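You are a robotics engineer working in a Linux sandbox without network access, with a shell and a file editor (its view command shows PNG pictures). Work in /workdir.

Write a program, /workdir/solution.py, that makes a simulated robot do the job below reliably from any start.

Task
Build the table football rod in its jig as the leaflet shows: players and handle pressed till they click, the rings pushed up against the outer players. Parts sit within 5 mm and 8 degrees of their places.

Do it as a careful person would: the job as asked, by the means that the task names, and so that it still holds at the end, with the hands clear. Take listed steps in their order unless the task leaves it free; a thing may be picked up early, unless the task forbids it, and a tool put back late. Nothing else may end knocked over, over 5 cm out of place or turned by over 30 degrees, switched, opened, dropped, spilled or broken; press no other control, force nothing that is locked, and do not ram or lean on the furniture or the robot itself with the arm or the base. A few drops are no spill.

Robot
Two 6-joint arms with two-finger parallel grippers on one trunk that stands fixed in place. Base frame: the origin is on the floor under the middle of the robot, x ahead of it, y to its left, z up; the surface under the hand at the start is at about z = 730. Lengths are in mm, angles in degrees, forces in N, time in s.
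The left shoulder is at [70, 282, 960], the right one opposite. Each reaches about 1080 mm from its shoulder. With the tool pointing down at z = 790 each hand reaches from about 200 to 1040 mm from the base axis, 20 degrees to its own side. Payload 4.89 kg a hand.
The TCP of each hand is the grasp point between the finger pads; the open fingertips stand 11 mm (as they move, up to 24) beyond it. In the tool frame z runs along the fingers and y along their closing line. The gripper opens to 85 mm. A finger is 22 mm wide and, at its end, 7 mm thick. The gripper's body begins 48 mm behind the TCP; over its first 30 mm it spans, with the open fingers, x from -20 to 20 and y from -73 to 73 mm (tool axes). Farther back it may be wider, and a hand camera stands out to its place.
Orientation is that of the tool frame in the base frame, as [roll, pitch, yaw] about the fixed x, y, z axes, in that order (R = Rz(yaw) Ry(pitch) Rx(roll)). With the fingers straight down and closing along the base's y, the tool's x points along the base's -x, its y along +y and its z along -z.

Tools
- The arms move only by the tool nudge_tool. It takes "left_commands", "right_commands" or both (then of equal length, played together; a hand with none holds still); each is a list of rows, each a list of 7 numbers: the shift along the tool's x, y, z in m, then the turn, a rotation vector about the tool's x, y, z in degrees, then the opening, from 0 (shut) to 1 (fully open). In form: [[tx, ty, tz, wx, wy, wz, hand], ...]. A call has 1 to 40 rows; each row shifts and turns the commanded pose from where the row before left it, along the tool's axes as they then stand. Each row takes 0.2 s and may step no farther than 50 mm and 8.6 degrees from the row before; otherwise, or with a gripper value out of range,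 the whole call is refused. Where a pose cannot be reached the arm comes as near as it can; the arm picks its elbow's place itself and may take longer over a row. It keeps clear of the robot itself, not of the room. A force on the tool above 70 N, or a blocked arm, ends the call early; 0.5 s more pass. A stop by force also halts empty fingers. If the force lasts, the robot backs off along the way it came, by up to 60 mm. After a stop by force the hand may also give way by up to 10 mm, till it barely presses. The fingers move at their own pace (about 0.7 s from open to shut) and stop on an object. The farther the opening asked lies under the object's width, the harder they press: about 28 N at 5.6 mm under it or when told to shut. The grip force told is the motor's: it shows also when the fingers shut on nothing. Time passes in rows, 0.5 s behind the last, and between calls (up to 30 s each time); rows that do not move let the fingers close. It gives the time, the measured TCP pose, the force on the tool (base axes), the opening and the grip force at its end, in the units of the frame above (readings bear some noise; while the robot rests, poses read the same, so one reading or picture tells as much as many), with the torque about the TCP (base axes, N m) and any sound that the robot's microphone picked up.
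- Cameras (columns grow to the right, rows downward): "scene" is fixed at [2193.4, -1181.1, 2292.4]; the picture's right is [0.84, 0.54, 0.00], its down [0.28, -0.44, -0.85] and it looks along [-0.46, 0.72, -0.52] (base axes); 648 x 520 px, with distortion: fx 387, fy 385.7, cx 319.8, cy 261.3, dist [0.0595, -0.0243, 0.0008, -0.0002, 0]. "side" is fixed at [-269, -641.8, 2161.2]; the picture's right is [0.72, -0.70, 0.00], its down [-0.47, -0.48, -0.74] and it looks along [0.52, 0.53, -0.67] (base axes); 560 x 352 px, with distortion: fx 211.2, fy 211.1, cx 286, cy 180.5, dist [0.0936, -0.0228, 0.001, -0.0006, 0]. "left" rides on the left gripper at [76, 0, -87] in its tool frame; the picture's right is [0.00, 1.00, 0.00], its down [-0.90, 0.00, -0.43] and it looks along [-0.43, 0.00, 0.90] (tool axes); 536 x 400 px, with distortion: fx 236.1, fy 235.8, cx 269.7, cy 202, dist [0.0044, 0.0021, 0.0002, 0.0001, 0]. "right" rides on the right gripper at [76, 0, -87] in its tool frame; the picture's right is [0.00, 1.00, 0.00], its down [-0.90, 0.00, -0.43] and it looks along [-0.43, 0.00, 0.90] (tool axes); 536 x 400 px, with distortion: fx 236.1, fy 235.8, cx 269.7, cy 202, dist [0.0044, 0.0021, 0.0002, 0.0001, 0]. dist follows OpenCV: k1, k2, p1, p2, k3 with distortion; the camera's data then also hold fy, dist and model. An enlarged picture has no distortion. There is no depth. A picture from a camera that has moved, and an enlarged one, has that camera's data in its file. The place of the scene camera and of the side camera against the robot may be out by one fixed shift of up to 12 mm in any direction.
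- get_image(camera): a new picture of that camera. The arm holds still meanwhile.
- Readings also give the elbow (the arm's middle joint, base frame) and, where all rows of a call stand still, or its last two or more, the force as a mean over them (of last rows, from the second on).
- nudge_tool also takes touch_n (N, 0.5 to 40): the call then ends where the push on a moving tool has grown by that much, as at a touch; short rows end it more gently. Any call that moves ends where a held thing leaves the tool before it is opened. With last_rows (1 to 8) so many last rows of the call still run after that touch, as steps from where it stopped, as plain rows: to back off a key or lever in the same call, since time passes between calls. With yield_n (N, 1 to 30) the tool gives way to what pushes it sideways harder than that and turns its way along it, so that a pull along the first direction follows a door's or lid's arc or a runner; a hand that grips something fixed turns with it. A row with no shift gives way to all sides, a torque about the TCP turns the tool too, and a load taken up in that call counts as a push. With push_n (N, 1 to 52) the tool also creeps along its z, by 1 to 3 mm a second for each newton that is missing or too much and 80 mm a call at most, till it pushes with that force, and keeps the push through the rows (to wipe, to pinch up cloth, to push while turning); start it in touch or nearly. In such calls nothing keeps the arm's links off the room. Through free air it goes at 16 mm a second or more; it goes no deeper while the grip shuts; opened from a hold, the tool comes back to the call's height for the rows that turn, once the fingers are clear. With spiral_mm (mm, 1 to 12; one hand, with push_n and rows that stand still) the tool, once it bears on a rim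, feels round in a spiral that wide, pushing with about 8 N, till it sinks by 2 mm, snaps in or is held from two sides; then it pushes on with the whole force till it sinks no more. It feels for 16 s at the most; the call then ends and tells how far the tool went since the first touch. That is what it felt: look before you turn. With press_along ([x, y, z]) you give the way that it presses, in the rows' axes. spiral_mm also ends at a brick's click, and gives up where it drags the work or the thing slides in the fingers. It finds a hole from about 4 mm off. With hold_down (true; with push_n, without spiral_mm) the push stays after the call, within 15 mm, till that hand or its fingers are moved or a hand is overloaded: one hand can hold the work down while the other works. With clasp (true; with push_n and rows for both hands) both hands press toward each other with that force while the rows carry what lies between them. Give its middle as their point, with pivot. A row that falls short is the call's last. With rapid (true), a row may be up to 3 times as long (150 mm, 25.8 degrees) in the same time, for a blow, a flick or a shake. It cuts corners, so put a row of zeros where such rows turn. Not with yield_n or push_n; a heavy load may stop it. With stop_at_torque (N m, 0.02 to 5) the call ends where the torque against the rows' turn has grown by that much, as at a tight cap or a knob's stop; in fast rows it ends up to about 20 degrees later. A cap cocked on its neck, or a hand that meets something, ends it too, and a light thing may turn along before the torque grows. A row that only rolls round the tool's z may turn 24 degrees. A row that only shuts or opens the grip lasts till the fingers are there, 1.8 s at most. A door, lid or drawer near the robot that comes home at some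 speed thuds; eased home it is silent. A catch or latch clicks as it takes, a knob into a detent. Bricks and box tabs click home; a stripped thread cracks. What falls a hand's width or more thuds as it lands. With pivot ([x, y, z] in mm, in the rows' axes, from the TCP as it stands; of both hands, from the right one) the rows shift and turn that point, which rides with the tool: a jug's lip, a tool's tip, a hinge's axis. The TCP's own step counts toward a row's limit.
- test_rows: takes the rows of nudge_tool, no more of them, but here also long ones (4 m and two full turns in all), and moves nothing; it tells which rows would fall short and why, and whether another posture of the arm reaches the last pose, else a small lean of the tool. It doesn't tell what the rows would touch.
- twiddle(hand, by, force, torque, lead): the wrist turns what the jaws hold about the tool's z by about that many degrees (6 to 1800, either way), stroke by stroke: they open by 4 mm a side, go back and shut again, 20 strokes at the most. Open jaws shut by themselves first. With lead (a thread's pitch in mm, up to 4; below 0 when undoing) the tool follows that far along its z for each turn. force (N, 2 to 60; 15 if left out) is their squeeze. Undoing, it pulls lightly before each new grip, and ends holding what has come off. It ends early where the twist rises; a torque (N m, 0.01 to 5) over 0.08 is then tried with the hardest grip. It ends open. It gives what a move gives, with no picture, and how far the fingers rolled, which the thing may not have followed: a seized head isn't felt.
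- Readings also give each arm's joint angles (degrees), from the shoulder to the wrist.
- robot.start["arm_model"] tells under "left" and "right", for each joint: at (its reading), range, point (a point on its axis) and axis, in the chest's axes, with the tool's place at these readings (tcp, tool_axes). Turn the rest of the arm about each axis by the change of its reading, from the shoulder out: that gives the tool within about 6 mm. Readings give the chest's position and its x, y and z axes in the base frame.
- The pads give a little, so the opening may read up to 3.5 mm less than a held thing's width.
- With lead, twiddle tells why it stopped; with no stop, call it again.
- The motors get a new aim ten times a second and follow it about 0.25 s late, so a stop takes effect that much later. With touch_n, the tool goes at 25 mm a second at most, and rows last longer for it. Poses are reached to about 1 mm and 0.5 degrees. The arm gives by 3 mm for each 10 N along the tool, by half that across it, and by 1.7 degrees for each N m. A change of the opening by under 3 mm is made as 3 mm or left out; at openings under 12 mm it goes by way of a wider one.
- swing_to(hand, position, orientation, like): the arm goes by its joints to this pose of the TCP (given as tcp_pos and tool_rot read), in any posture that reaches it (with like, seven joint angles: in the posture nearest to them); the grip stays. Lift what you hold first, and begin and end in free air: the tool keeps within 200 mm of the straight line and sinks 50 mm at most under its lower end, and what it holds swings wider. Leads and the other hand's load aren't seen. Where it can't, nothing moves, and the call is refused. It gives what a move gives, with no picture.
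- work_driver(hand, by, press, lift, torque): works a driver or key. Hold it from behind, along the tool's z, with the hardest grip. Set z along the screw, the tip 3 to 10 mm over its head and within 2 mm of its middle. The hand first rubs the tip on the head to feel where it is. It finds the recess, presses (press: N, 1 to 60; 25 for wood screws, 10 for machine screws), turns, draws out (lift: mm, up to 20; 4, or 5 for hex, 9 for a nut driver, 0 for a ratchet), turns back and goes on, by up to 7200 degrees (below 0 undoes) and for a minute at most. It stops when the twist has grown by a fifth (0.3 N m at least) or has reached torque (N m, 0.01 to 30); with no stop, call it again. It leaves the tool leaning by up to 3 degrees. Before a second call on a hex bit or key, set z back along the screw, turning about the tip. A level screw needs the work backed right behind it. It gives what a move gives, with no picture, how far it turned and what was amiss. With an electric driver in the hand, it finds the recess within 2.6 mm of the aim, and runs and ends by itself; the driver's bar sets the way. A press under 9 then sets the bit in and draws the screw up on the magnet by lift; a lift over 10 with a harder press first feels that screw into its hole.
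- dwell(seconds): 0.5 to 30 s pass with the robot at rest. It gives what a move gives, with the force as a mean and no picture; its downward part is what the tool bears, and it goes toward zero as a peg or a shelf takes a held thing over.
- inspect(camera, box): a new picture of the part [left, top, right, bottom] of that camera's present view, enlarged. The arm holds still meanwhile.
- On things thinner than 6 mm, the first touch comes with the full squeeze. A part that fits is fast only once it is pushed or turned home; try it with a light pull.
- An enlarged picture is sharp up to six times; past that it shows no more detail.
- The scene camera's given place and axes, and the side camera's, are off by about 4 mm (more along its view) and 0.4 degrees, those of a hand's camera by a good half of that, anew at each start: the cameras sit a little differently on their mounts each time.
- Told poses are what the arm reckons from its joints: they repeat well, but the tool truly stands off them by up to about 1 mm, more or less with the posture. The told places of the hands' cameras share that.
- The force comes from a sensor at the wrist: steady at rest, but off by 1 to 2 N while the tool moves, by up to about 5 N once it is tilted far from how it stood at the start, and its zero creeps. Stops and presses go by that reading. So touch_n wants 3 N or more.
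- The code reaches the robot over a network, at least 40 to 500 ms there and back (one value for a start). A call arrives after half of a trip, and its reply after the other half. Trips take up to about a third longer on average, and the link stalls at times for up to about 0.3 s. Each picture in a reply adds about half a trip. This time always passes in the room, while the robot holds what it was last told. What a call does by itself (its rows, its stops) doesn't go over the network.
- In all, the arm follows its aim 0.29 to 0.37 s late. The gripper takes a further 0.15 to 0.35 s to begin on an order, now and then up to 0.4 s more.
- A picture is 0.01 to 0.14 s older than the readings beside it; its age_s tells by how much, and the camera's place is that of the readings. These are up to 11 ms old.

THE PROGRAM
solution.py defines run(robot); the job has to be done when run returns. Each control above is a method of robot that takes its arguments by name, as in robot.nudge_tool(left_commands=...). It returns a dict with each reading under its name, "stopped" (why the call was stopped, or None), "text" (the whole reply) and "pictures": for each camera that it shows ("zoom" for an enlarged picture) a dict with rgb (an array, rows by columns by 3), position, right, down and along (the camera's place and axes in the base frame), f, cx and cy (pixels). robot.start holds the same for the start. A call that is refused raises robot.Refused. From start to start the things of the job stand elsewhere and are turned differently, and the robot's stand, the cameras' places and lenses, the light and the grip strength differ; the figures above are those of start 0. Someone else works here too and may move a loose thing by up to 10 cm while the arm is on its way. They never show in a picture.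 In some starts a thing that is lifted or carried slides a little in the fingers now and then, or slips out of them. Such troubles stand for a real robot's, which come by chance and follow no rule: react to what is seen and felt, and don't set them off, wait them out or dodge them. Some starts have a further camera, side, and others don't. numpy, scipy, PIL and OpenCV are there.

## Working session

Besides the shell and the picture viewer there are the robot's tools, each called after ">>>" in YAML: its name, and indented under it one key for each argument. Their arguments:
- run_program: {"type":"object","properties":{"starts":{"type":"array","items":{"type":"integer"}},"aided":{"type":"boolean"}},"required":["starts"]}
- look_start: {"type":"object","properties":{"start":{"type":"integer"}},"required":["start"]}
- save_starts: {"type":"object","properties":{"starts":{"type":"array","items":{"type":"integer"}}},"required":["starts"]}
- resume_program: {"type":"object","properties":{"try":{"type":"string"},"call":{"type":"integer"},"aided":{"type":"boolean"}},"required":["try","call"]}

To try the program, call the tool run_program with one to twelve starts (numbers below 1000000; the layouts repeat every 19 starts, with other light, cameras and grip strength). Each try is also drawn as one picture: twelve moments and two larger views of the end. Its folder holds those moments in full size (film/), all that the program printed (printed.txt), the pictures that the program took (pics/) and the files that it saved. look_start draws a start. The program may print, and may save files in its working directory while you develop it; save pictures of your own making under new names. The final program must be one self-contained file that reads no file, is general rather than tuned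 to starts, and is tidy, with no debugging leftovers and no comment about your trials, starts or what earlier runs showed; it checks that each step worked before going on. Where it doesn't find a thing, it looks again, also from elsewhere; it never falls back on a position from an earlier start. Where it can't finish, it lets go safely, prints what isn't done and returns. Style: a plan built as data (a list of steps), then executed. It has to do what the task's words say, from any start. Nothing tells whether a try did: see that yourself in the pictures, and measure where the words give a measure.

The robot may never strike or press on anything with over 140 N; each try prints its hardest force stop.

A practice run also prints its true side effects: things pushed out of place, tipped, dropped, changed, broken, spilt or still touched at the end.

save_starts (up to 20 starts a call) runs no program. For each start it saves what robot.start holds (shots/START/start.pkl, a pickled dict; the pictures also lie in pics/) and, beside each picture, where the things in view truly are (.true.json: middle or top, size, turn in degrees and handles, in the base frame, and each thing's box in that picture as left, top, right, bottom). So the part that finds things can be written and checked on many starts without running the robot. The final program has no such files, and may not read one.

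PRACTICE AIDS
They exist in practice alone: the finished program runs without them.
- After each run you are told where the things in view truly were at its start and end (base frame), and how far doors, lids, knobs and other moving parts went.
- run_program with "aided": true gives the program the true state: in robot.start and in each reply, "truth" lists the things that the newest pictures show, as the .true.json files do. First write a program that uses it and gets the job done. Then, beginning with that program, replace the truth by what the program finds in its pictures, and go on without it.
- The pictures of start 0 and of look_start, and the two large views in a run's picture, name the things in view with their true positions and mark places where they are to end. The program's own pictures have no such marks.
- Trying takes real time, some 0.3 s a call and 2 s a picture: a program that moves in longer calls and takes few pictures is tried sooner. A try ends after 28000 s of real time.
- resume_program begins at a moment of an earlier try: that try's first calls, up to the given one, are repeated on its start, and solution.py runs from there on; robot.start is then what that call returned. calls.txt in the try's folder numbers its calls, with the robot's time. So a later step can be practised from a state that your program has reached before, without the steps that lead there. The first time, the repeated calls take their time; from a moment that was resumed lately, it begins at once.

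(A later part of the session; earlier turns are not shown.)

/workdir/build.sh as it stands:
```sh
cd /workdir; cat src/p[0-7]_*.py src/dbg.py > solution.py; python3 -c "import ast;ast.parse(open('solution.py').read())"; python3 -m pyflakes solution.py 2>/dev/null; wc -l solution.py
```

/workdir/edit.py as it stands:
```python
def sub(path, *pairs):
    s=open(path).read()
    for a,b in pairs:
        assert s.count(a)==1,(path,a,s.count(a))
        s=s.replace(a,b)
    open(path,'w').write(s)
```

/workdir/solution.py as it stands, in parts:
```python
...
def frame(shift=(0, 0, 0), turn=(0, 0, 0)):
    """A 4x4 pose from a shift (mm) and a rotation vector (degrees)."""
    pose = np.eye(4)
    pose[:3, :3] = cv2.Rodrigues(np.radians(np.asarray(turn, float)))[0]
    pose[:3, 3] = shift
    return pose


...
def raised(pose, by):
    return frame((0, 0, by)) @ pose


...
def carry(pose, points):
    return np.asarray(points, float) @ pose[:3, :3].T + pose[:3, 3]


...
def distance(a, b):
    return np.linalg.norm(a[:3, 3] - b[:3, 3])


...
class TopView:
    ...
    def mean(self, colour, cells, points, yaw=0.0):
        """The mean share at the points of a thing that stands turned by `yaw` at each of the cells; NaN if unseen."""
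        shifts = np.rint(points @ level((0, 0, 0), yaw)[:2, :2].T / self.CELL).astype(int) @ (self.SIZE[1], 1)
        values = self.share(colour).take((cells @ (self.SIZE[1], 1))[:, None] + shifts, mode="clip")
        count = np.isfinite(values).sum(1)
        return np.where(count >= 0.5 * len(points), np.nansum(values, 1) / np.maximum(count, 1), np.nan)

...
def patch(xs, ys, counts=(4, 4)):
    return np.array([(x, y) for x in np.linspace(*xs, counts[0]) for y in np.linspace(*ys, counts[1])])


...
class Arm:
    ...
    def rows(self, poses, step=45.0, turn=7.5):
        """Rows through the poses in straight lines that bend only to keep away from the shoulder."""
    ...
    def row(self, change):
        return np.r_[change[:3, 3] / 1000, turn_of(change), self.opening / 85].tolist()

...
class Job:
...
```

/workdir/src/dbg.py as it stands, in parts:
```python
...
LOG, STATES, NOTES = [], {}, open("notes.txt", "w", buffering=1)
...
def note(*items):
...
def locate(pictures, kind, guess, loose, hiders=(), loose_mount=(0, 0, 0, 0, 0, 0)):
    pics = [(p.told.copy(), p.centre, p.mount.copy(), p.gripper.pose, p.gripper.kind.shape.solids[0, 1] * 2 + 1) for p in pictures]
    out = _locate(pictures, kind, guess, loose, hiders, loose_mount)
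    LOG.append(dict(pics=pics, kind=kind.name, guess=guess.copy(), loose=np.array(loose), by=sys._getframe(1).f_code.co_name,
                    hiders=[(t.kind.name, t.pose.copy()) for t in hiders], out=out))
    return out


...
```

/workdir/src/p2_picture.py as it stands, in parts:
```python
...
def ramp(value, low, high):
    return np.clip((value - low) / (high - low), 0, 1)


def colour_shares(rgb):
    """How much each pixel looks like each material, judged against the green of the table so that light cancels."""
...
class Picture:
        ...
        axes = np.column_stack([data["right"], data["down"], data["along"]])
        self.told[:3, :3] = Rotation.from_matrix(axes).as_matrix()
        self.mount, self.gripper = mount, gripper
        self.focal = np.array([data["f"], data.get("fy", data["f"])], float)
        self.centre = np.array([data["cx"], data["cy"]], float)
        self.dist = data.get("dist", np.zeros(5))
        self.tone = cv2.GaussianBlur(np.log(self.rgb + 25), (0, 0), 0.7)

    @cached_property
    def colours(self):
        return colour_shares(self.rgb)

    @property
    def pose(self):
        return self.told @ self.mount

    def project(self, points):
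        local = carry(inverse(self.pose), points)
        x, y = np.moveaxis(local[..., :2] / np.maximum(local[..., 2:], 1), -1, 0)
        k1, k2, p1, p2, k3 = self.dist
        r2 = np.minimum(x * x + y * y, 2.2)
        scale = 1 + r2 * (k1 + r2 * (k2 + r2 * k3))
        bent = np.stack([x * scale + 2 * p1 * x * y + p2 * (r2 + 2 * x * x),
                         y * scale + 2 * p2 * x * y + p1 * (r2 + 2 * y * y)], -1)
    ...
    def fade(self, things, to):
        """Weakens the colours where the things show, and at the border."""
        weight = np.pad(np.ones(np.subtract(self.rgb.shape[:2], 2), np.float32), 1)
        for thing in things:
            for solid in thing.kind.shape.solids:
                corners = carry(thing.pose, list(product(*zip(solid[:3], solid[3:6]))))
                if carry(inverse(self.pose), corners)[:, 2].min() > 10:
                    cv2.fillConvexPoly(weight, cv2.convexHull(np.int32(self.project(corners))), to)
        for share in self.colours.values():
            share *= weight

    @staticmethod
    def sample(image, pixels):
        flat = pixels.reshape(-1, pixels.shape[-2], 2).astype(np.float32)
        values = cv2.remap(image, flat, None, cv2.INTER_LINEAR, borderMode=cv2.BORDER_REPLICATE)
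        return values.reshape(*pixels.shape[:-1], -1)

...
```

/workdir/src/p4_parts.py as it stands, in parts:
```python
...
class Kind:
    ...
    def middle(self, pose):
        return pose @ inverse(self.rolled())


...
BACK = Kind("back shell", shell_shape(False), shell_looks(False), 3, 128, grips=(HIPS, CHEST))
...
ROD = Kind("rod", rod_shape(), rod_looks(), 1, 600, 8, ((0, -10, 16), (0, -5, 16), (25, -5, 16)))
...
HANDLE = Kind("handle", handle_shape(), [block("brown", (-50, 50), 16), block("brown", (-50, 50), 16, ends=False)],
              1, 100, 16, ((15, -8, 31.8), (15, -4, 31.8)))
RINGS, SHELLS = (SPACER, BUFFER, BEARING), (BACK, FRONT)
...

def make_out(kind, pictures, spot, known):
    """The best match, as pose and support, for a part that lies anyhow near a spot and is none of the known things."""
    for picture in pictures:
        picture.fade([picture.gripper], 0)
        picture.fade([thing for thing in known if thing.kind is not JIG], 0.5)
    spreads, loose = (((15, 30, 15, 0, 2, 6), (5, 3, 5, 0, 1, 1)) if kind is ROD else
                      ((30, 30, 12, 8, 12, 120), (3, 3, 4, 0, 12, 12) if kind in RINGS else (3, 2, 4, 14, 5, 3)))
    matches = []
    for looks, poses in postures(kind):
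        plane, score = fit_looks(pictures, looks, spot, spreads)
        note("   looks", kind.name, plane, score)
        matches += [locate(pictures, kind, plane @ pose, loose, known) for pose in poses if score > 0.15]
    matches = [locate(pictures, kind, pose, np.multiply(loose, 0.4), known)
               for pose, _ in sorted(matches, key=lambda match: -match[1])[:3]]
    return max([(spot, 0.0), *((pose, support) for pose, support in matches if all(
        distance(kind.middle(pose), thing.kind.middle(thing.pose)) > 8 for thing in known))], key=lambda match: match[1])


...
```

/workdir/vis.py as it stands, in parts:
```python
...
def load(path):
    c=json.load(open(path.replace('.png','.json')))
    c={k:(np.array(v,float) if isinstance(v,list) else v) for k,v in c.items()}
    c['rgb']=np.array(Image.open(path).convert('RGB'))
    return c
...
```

View /workdir/v/a.png

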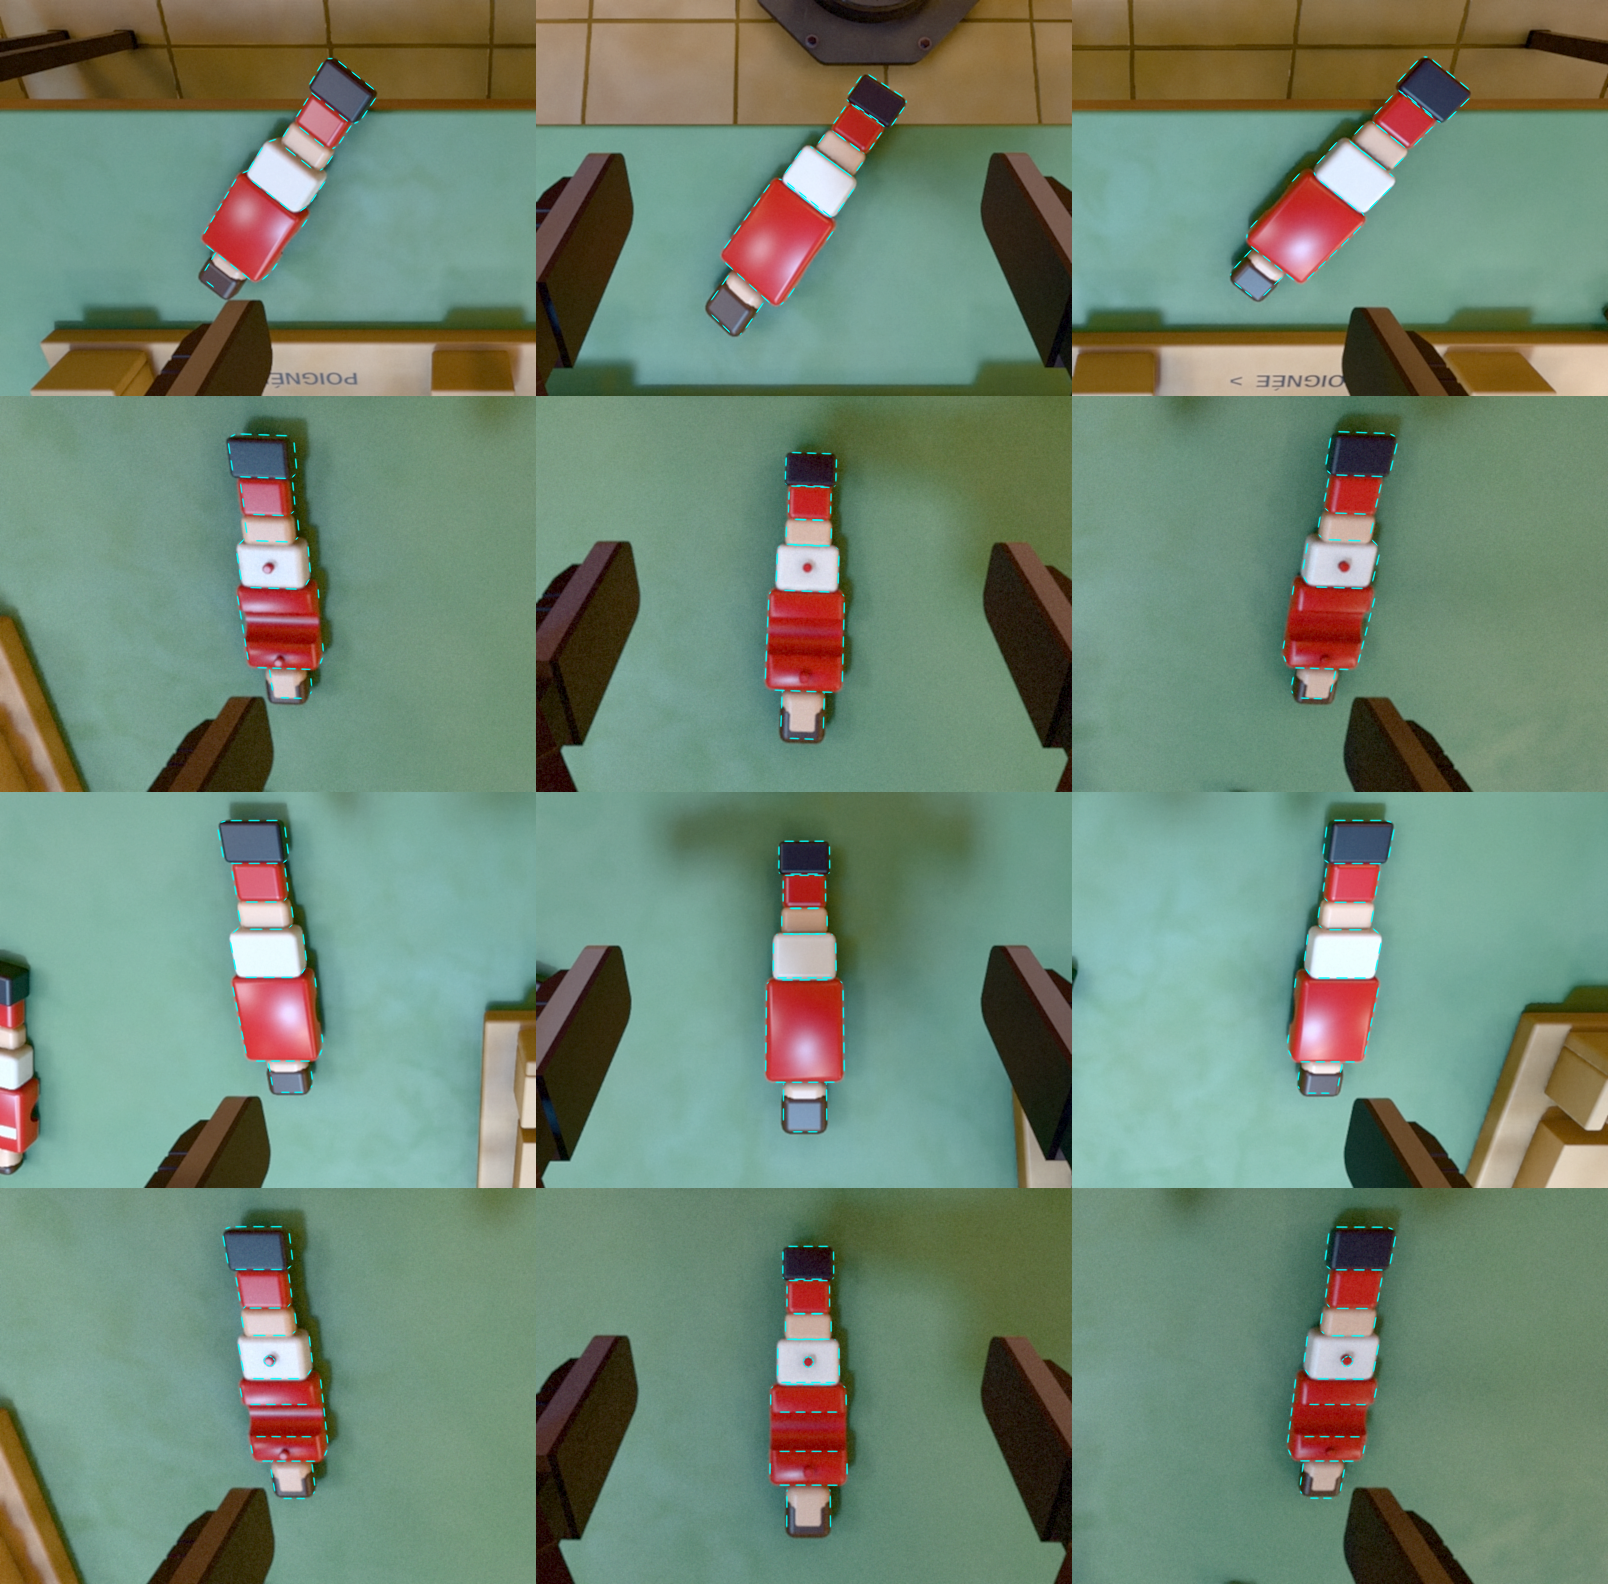

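```bash
cd /workdir && python3 - <<'E'
from edit import sub
sub('src/p4_parts.py',
('''def make_out(kind''','''def face_evidence(kind, pictures, pose):
    """From -1 to 1: how well a shell's peg or stripe bears out which face it has up at this pose."""
    if kind not in SHELLS:
        return 0.0
    colour, mark, rise = ("red", patch((-11, -9.5), (-0.7, 0.7)), 10) if kind is BACK else ("white", patch((26, 29), (-11, 11)), 7)
    marks = patch((-1.5, 1.5), (-1.5, 1.5))[:, None] + mark
    points = carry(pose, np.dstack([marks, np.full(marks.shape[:2], 7 + np.copysign(rise, pose[2, 2]))]))
    shown = np.mean([p.sample(p.plain_colours[colour], p.project(points)).mean((1, 2)).max() for p in pictures])
    return pose[2, 2] * (2 * ramp(shown, 0.2, 0.6) - 1)


def make_out(kind'''),
('''    matches = [locate(pictures, kind, pose, np.multiply(loose, 0.4), known)
               for pose, _ in sorted(matches, key=lambda match: -match[1])[:3]]
    return max([(spot, 0.0), *((pose, support) for pose, support in matches if all(
        distance(kind.middle(pose), thing.kind.middle(thing.pose)) > 8 for thing in known))], key=lambda match: match[1])
''','''
    def merit(match):
        return match[1] + 0.12 * face_evidence(kind, pictures, match[0])

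    matches = [locate(pictures, kind, pose, np.multiply(loose, 0.4), known) for pose, _ in sorted(matches, key=merit)[-3:]]
    matches = [match for match in matches if all(distance(kind.middle(match[0]), t.kind.middle(t.pose)) > 8 for t in known)]
    return max(matches, key=merit, default=(spot, 0.0))
'''))
sub('src/p2_picture.py',
('''    @cached_property
    def colours(self):
        return colour_shares(self.rgb)
''','''    @cached_property
    def plain_colours(self):
        return colour_shares(self.rgb)

    @cached_property
    def colours(self):
        return self.plain_colours
'''),
('''        for share in self.colours.values():
            share *= weight
''','''        self.colours = {colour: share * weight for colour, share in self.colours.items()}
'''))
E
cat >> src/dbg.py <<'E'


DROPS = None    # (seed, chance per part, kinds)
_play = Arm.play


def play(self, rows, **options):
    spy = self.robot
    if DROPS and self.load:
        if not hasattr(spy, "rng"):
            spy.rng, spy.load, spy.dropped = np.random.default_rng(DROPS[0] + int(spy.start["left_tcp_pos"][0] * 10)), None, set()
        if spy.load is not self.load:
            step = [k for k in STATES][-1]
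            spy.load, spy.left = self.load, None
            if step not in spy.dropped and self.load.kind.name in DROPS[2] and spy.rng.random() < DROPS[1]:
                spy.dropped.add(step)
                spy.left = int(spy.rng.integers(3, 14 if self.load.kind in (*RINGS, HANDLE, ROD) else 22))
        if spy.left is not None and not options:
            if spy.left >= len(rows):
                spy.left -= len(rows)
            else:
                k, spy.left = spy.left, None
                _play(self, rows[:k]) if k else None
                load, opening, self.load = self.load, self.opening, None
                lean = spy.rng.random() < 0.6 and self.pose[2, 3] > 825 and load.kind is not ROD
                if lean:
                    a = spy.rng.uniform(-1, 1, 2) * (40, 25)
                    _play(self, self.rows([raised(self.aim, 25) @ frame(turn=(*a, 0))]))
                    spin = np.sign(a[0]) * spy.rng.uniform(0, 8)
                    _play(self, [[0, 0, 0, spin, 0, 0, min(1, (self.width + 25) / 85)]] * 3)
                else:
                    _play(self, [r[:6] + [min(1, (self.width + 14) / 85)] for r in rows[k:k + 3]])
                note("      DROP", load.kind.name, self.pose, "lean", lean, "call", spy.n)
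                self.load, self.least_width = load, 99
                try:
                    return _play(self, [self.row(np.eye(4))])
                finally:
                    self.opening = 45
    return _play(self, rows, **options)


Arm.play = play
_examine = Job.examine


def examine(self, kind, near):
    spy = self.arms["left"].robot
    n, known = len(LOG), [(t.kind.name, t.pose.copy()) for t in self.known]
    _examine(self, kind, near)
    truth = [t for t in spy.truth if kind.name in t["name"]]
    note("      TRUTH", *[(t["centre"], t["yaw"], t["tilt"], t["foot_top_z"]) for t in truth])
    STATES["start"].setdefault("examined", []).append(dict(kind=kind.name, near=near, known=known, log=(n, len(LOG)), truth=truth, pics=EXAMINED[:]))


Job.examine = examine
_make_out, EXAMINED = make_out, []


def make_out(kind, pictures, spot, known):
    EXAMINED[:] = [spot, [(p.told.copy(), p.centre, p.mount.copy(), p.gripper.pose, 85) for p in pictures]]
    return _make_out(kind, pictures, spot, known)
E
bash build.sh; echo 'DROPS = (1, 1.0, ("back shell", "front shell"))' >> solution.py
```

```text
1646 solution.py
```

>>> run_program:
  starts: [14,16]
  aided: true

```text
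start 14: the program crashed; ended at 144 s after 47 calls; force stops 0; side effects: rod back0 is still touched; picture: runs/031_start14/film.png
truly, at the start (base frame, mm): player back shell middle [362.0, 248.0, 739.0], turned -167.0 degrees; player back shell middle [369.0, -277.0, 739.0], turned -15.0 degrees; player back shell middle [559.0, -460.0, 739.0], turned -154.0 degrees; football rod middle [681.0, -80.0, 758.0], turned 0.0 degrees; spacer middle [622.0, 74.0, 749.0], turned 0.0 degrees; buffer middle [622.0, -74.0, 751.0], turned 91.0 degrees; spacer middle [622.0, 149.0, 749.0], turned 0.0 degrees; buffer middle [622.0, -139.0, 751.0], turned -90.0 degrees; bearing middle [622.0, 5.0, 753.0], turned 180.0 degrees; player front shell middle [565.0, 279.0, 737.0], turned 115.0 degrees; player front shell middle [388.0, -41.0, 737.0], turned 7.0 degrees; player front shell middle [399.0, -434.0, 737.0], turned -24.0 degrees; rod handle middle [622.0, -255.0, 750.0], turned -2.0 degrees; leaflet middle [838.0, 29.0, 863.0], turned -82.0 degrees
truly, at the end (base frame, mm): player back shell middle [363.0, 248.0, 739.0], turned -167.0 degrees; player back shell middle [369.0, -277.0, 739.0], turned -15.0 degrees; player back shell middle [559.0, -460.0, 739.0], turned -154.0 degrees; football rod middle [681.0, -80.0, 758.0], turned 0.0 degrees; spacer middle [622.0, 74.0, 749.0], turned 0.0 degrees; buffer middle [622.0, -74.0, 751.0], turned 91.0 degrees; spacer middle [622.0, 149.0, 749.0], turned 0.0 degrees; buffer middle [622.0, -139.0, 751.0], turned -90.0 degrees; bearing middle [622.0, 5.0, 753.0], turned 180.0 degrees; player front shell middle [565.0, 279.0, 737.0], turned 115.0 degrees; player front shell middle [388.0, -41.0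, 737.0], turned 7.0 degrees; player front shell middle [399.0, -434.0, 737.0], turned -24.0 degrees; rod handle middle [622.0, -255.0, 750.0], turned -2.0 degrees; wash nozzle middle [420.0, -890.0, 746.0], turned -90.0 degrees; wash nozzle middle [480.0, -890.0, 746.0], turned -90.0 degrees
Traceback (most recent call last):
  File "solution.py", line 1582, in run
    _run(spy)
    ~~~~^^^^^
  File "solution.py", line 1475, in run
    if any(earlier.vital for earlier in undone) or not carry_out(job, step, troubles):
                                                       ~~~~~~~~~^^^^^^^^^^^^^^^^^^^^^
  File "solution.py", line 1520, in carry_out
    return _carry_out(job, step, troubles)
  File "solution.py", line 1466, in carry_out
    if attempt(step.text, lambda: step.action(job, step.kind, step.place), troubles):
       ~~~~~~~^^^^^^^^^^^^^^^^^^^^^^^^^^^^^^^^^^^^^^^^^^^^^^^^^^^^^^^^^^^^^^^^^^^^^^
  File "solution.py", line 1455, in attempt
    action()
    ~~~~~~^^
  File "solution.py", line 1466, in <lambda>
    if attempt(step.text, lambda: step.action(job, step.kind, step.place), troubles):
                                  ~~~~~~~~~~~^^^^^^^^^^^^^^^^^^^^^^^^^^^^
  File "solution.py", line 1266, in lay
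    arm = self.fetch(kind, place)
  File "solution.py", line 1252, in fetch
    arm, hold = self.take(things[0], place)
                ~~~~~~~~~^^^^^^^^^^^^^^^^^^
  File "solution.py", line 1186, in take
    arm.go(*way[1:], within=8)
    ~~~~~~^^^^^^^^^^^^^^^^^^^^
  File "solution.py", line 874, in go
    if self.play(self.rows(poses)):
       ~~~~~~~~~^^^^^^^^^^^^^^^^^^
  File "solution.py", line 1600, in play
    if step not in spy.dropped and self.load.kind.name in DROPS[2] and spy.rng.random() < DROPS[1]:
       ^^^^^^^^^^^^^^^^^^^^^^^
TypeError: argument of type 'function' is not iterable

start 16: the program crashed; ended at 136 s after 47 calls; force stops 0; side effects: rod back0 is still touched; picture: runs/031_start16/film.png
truly, at the start (base frame, mm): player back shell middle [439.0, 405.0, 739.0], turned -140.0 degrees; player back shell middle [383.0, -166.0, 739.0], turned 33.0 degrees; player back shell middle [420.0, -322.0, 739.0], turned 63.0 degrees; football rod middle [681.0, -30.0, 758.0], turned 0.0 degrees; spacer middle [622.0, 124.0, 749.0], turned 0.0 degrees; buffer middle [622.0, -24.0, 751.0], turned 91.0 degrees; spacer middle [622.0, 199.0, 749.0], turned 0.0 degrees; buffer middle [622.0, -89.0, 751.0], turned -90.0 degrees; bearing middle [622.0, 55.0, 753.0], turned 180.0 degrees; player front shell middle [441.0, 298.0, 737.0], turned 91.0 degrees; player front shell middle [371.0, 84.0, 737.0], turned 52.0 degrees; player front shell middle [483.0, -515.0, 737.0], turned -37.0 degrees; rod handle middle [622.0, -205.0, 750.0], turned -2.0 degrees; leaflet middle [814.0, -95.0, 863.0], turned -92.0 degrees
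truly, at the end (base frame, mm): player back shell middle [440.0, 405.0, 739.0], turned -140.0 degrees; player back shell middle [383.0, -166.0, 739.0], turned 33.0 degrees; player back shell middle [420.0, -322.0, 739.0], turned 63.0 degrees; football rod middle [681.0, -30.0, 758.0], turned 0.0 degrees; spacer middle [622.0, 124.0, 749.0], turned 0.0 degrees; buffer middle [622.0, -24.0, 751.0], turned 91.0 degrees; spacer middle [622.0, 199.0, 749.0], turned 0.0 degrees; buffer middle [622.0, -89.0, 751.0], turned -90.0 degrees; bearing middle [622.0, 55.0, 753.0], turned 180.0 degrees; player front shell middle [441.0, 298.0, 737.0], turned 91.0 degrees; player front shell middle [371.0, 84.0, 737.0], turned 52.0 degrees; player front shell middle [483.0, -515.0, 737.0], turned -37.0 degrees; rod handle middle [622.0, -205.0, 750.0], turned -2.0 degrees; wash nozzle middle [420.0, -840.0, 746.0], turned -90.0 degrees; wash nozzle middle [480.0, -840.0, 746.0], turned -90.0 degrees; wash nozzle middle [540.0, -840.0, 746.0], turned -90.0 degrees
Traceback (most recent call last):
  File "solution.py", line 1582, in run
    _run(spy)
    ~~~~^^^^^
  File "solution.py", line 1475, in run
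    if any(earlier.vital for earlier in undone) or not carry_out(job, step, troubles):
                                                       ~~~~~~~~~^^^^^^^^^^^^^^^^^^^^^
  File "solution.py", line 1520, in carry_out
    return _carry_out(job, step, troubles)
  File "solution.py", line 1466, in carry_out
    if attempt(step.text, lambda: step.action(job, step.kind, step.place), troubles):
       ~~~~~~~^^^^^^^^^^^^^^^^^^^^^^^^^^^^^^^^^^^^^^^^^^^^^^^^^^^^^^^^^^^^^^^^^^^^^^
  File "solution.py", line 1455, in attempt
    action()
    ~~~~~~^^
  File "solution.py", line 1466, in <lambda>
    if attempt(step.text, lambda: step.action(job, step.kind, step.place), troubles):
                                  ~~~~~~~~~~~^^^^^^^^^^^^^^^^^^^^^^^^^^^^
  File "solution.py", line 1266, in lay
    arm = self.fetch(kind, place)
  File "solution.py", line 1252, in fetch
    arm, hold = self.take(things[0], place)
                ~~~~~~~~~^^^^^^^^^^^^^^^^^^
  File "solution.py", line 1186, in take
    arm.go(*way[1:], within=8)
    ~~~~~~^^^^^^^^^^^^^^^^^^^^
  File "solution.py", line 874, in go
    if self.play(self.rows(poses)):
       ~~~~~~~~~^^^^^^^^^^^^^^^^^^
  File "solution.py", line 1600, in play
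    if step not in spy.dropped and self.load.kind.name in DROPS[2] and spy.rng.random() < DROPS[1]:
       ^^^^^^^^^^^^^^^^^^^^^^^
TypeError: argument of type 'function' is not iterable
```

```bash
cd /workdir && sed -i 's/if not hasattr(spy, "rng"):/if "rng" not in spy.__dict__:/' src/dbg.py && bash build.sh; echo 'DROPS = (1, 1.0, ("back shell", "front shell"))' >> solution.py; cat > brief.sh <<'E'
grep -h "DROP\|examine\|TRUTH\|Trouble\|hand over\|Not done\|is built\|CALL.*force\|CALL.*block\|STEP\|^grasp" runs/$1*/notes.txt | cut -c1-${2:-210}
E
```

```text
1646 solution.py
```

>>> run_program:
  starts: [14,16]
  aided: true

```text
start 14: the program ran to its end; ended at 1362 s after 738 calls; force stops 0; side effects: none; picture: runs/032_start14/film.png
truly, at the start (base frame, mm): player back shell middle [362.0, 248.0, 739.0], turned -167.0 degrees; player back shell middle [369.0, -277.0, 739.0], turned -15.0 degrees; player back shell middle [559.0, -460.0, 739.0], turned -154.0 degrees; football rod middle [681.0, -80.0, 758.0], turned 0.0 degrees; spacer middle [622.0, 74.0, 749.0], turned 0.0 degrees; buffer middle [622.0, -74.0, 751.0], turned 91.0 degrees; spacer middle [622.0, 149.0, 749.0], turned 0.0 degrees; buffer middle [622.0, -139.0, 751.0], turned -90.0 degrees; bearing middle [622.0, 5.0, 753.0], turned 180.0 degrees; player front shell middle [565.0, 279.0, 737.0], turned 115.0 degrees; player front shell middle [388.0, -41.0, 737.0], turned 7.0 degrees; player front shell middle [399.0, -434.0, 737.0], turned -24.0 degrees; rod handle middle [622.0, -255.0, 750.0], turned -2.0 degrees; leaflet middle [838.0, 29.0, 863.0], turned -82.0 degrees
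truly, at the end (base frame, mm): player back shell middle [505.0, 149.0, 770.0], turned -90.0 degrees; player back shell middle [506.0, -39.0, 770.0], turned -90.0 degrees; player back shell middle [507.0, -230.0, 770.0], turned -90.0 degrees; football rod middle [525.0, -73.0, 775.0], turned -180.0 degrees; spacer middle [526.0, -253.0, 774.0], turned 0.0 degrees; buffer middle [524.0, 192.0, 774.0], turned 178.0 degrees; spacer middle [524.0, 172.0, 774.0], turned 1.0 degrees; buffer middle [526.0, -273.0, 774.0], turned -180.0 degrees; bearing middle [526.0, -297.0, 774.0], turned -180.0 degrees; player front shell middle [505.0, 149.0, 782.0], turned -90.0 degrees; player front shell middle [506.0, -39.0, 782.0], turned -90.0 degrees; player front shell middle [507.0, -230.0, 782.0], turned -90.0 degrees; rod handle middle [527.0, -373.0, 774.0], turned 1.0 degrees; wash nozzle middle [420.0, -890.0, 746.0], turned -90.0 degrees; wash nozzle middle [480.0, -890.0, 746.0], turned -90.0 degrees
Trouble in 'lay the left back shell': the back shell slipped out of the fingers
Trouble in 'lay the middle back shell': the back shell slipped out of the fingers
Trouble in 'lay the right back shell': the back shell slipped out of the fingers
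Trouble in 'lay the left front shell': the front shell slipped out of the fingers
Trouble in 'lay the middle front shell': the front shell slipped out of the fingers
Trouble in 'lay the right front shell': the front shell slipped out of the fingers
The rod is built.

start 16: the program ran to its end; ended at 940 s after 575 calls; force stops 0; side effects: none; picture: runs/032_start16/film.png
truly, at the start (base frame, mm): player back shell middle [439.0, 405.0, 739.0], turned -140.0 degrees; player back shell middle [383.0, -166.0, 739.0], turned 33.0 degrees; player back shell middle [420.0, -322.0, 739.0], turned 63.0 degrees; football rod middle [681.0, -30.0, 758.0], turned 0.0 degrees; spacer middle [622.0, 124.0, 749.0], turned 0.0 degrees; buffer middle [622.0, -24.0, 751.0], turned 91.0 degrees; spacer middle [622.0, 199.0, 749.0], turned 0.0 degrees; buffer middle [622.0, -89.0, 751.0], turned -90.0 degrees; bearing middle [622.0, 55.0, 753.0], turned 180.0 degrees; player front shell middle [441.0, 298.0, 737.0], turned 91.0 degrees; player front shell middle [371.0, 84.0, 737.0], turned 52.0 degrees; player front shell middle [483.0, -515.0, 737.0], turned -37.0 degrees; rod handle middle [622.0, -205.0, 750.0], turned -2.0 degrees; leaflet middle [814.0, -95.0, 863.0], turned -92.0 degrees
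truly, at the end (base frame, mm): player back shell middle [505.0, 199.0, 770.0], turned -90.0 degrees; player back shell middle [506.0, 11.0, 770.0], turned -90.0 degrees; player back shell middle [507.0, -180.0, 770.0], turned -90.0 degrees; football rod middle [525.0, -23.0, 775.0], turned -180.0 degrees; spacer middle [526.0, -203.0, 774.0], turned 0.0 degrees; buffer middle [524.0, 243.0, 774.0], turned -180.0 degrees; spacer middle [524.0, 223.0, 774.0], turned 0.0 degrees; buffer middle [526.0, -223.0, 774.0], turned -180.0 degrees; bearing middle [526.0, -247.0, 774.0], turned -180.0 degrees; player front shell middle [505.0, 199.0, 782.0], turned -90.0 degrees; player front shell middle [506.0, 11.0, 782.0], turned -90.0 degrees; player front shell middle [507.0, -180.0, 782.0], turned -90.0 degrees; rod handle middle [527.0, -323.0, 774.0], turned 1.0 degrees; wash nozzle middle [420.0, -840.0, 746.0], turned -90.0 degrees; wash nozzle middle [480.0, -840.0, 746.0], turned -90.0 degrees; wash nozzle middle [540.0, -840.0, 746.0], turned -90.0 degrees
Trouble in 'lay the left back shell': the back shell slipped out of the fingers
Trouble in 'lay the middle back shell': the back shell slipped out of the fingers
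Trouble in 'lay the right back shell': the back shell slipped out of the fingers
Trouble in 'lay the left front shell': the front shell slipped out of the fingers
Trouble in 'lay the middle front shell': the front shell slipped out of the fingers
Trouble in 'lay the right front shell': the front shell slipped out of the fingers
The rod is built.
```

```bash
cd /workdir && bash build.sh && wc -l solution.py src/*.py && ls && ls tries 2>/dev/null | tail -20
```

```text
1646 solution.py
  1646 solution.py
   165 src/dbg.py
   173 src/old_rest.py
    86 src/p0_pose.py
   189 src/p1_shape.py
   167 src/p2_picture.py
   128 src/p3_sight.py
   201 src/p4_parts.py
   155 src/p5_arm.py
   494 src/p6_job.py
    61 src/p7_plan.py
    58 src/x_arm0.py
  3523 total
bak
brief.sh
build.sh
bundle.py
cal.pkl
coldev.py
core.py
dev.py
dimfit.py
edit.py
exp1.py
fit3.pkl
fit3.py
fit4.pkl
fit4.py
fit5.py
fit6.py
fitjig.py
fitparts.py
fitparts2.py
fitshell.py
jigpar.pkl
lay.py
lib0.py
lib1.py
mapdev.py
mont.py
off.py
pics
res.py
rp.py
runs
shots
solution.py
src
stage1.py
start0
t1.py
t10.py
t11.py
t2.py
t3.py
t4.py
t5.py
t6.py
t7.py
t8.py
t9.py
v
vis.py
```

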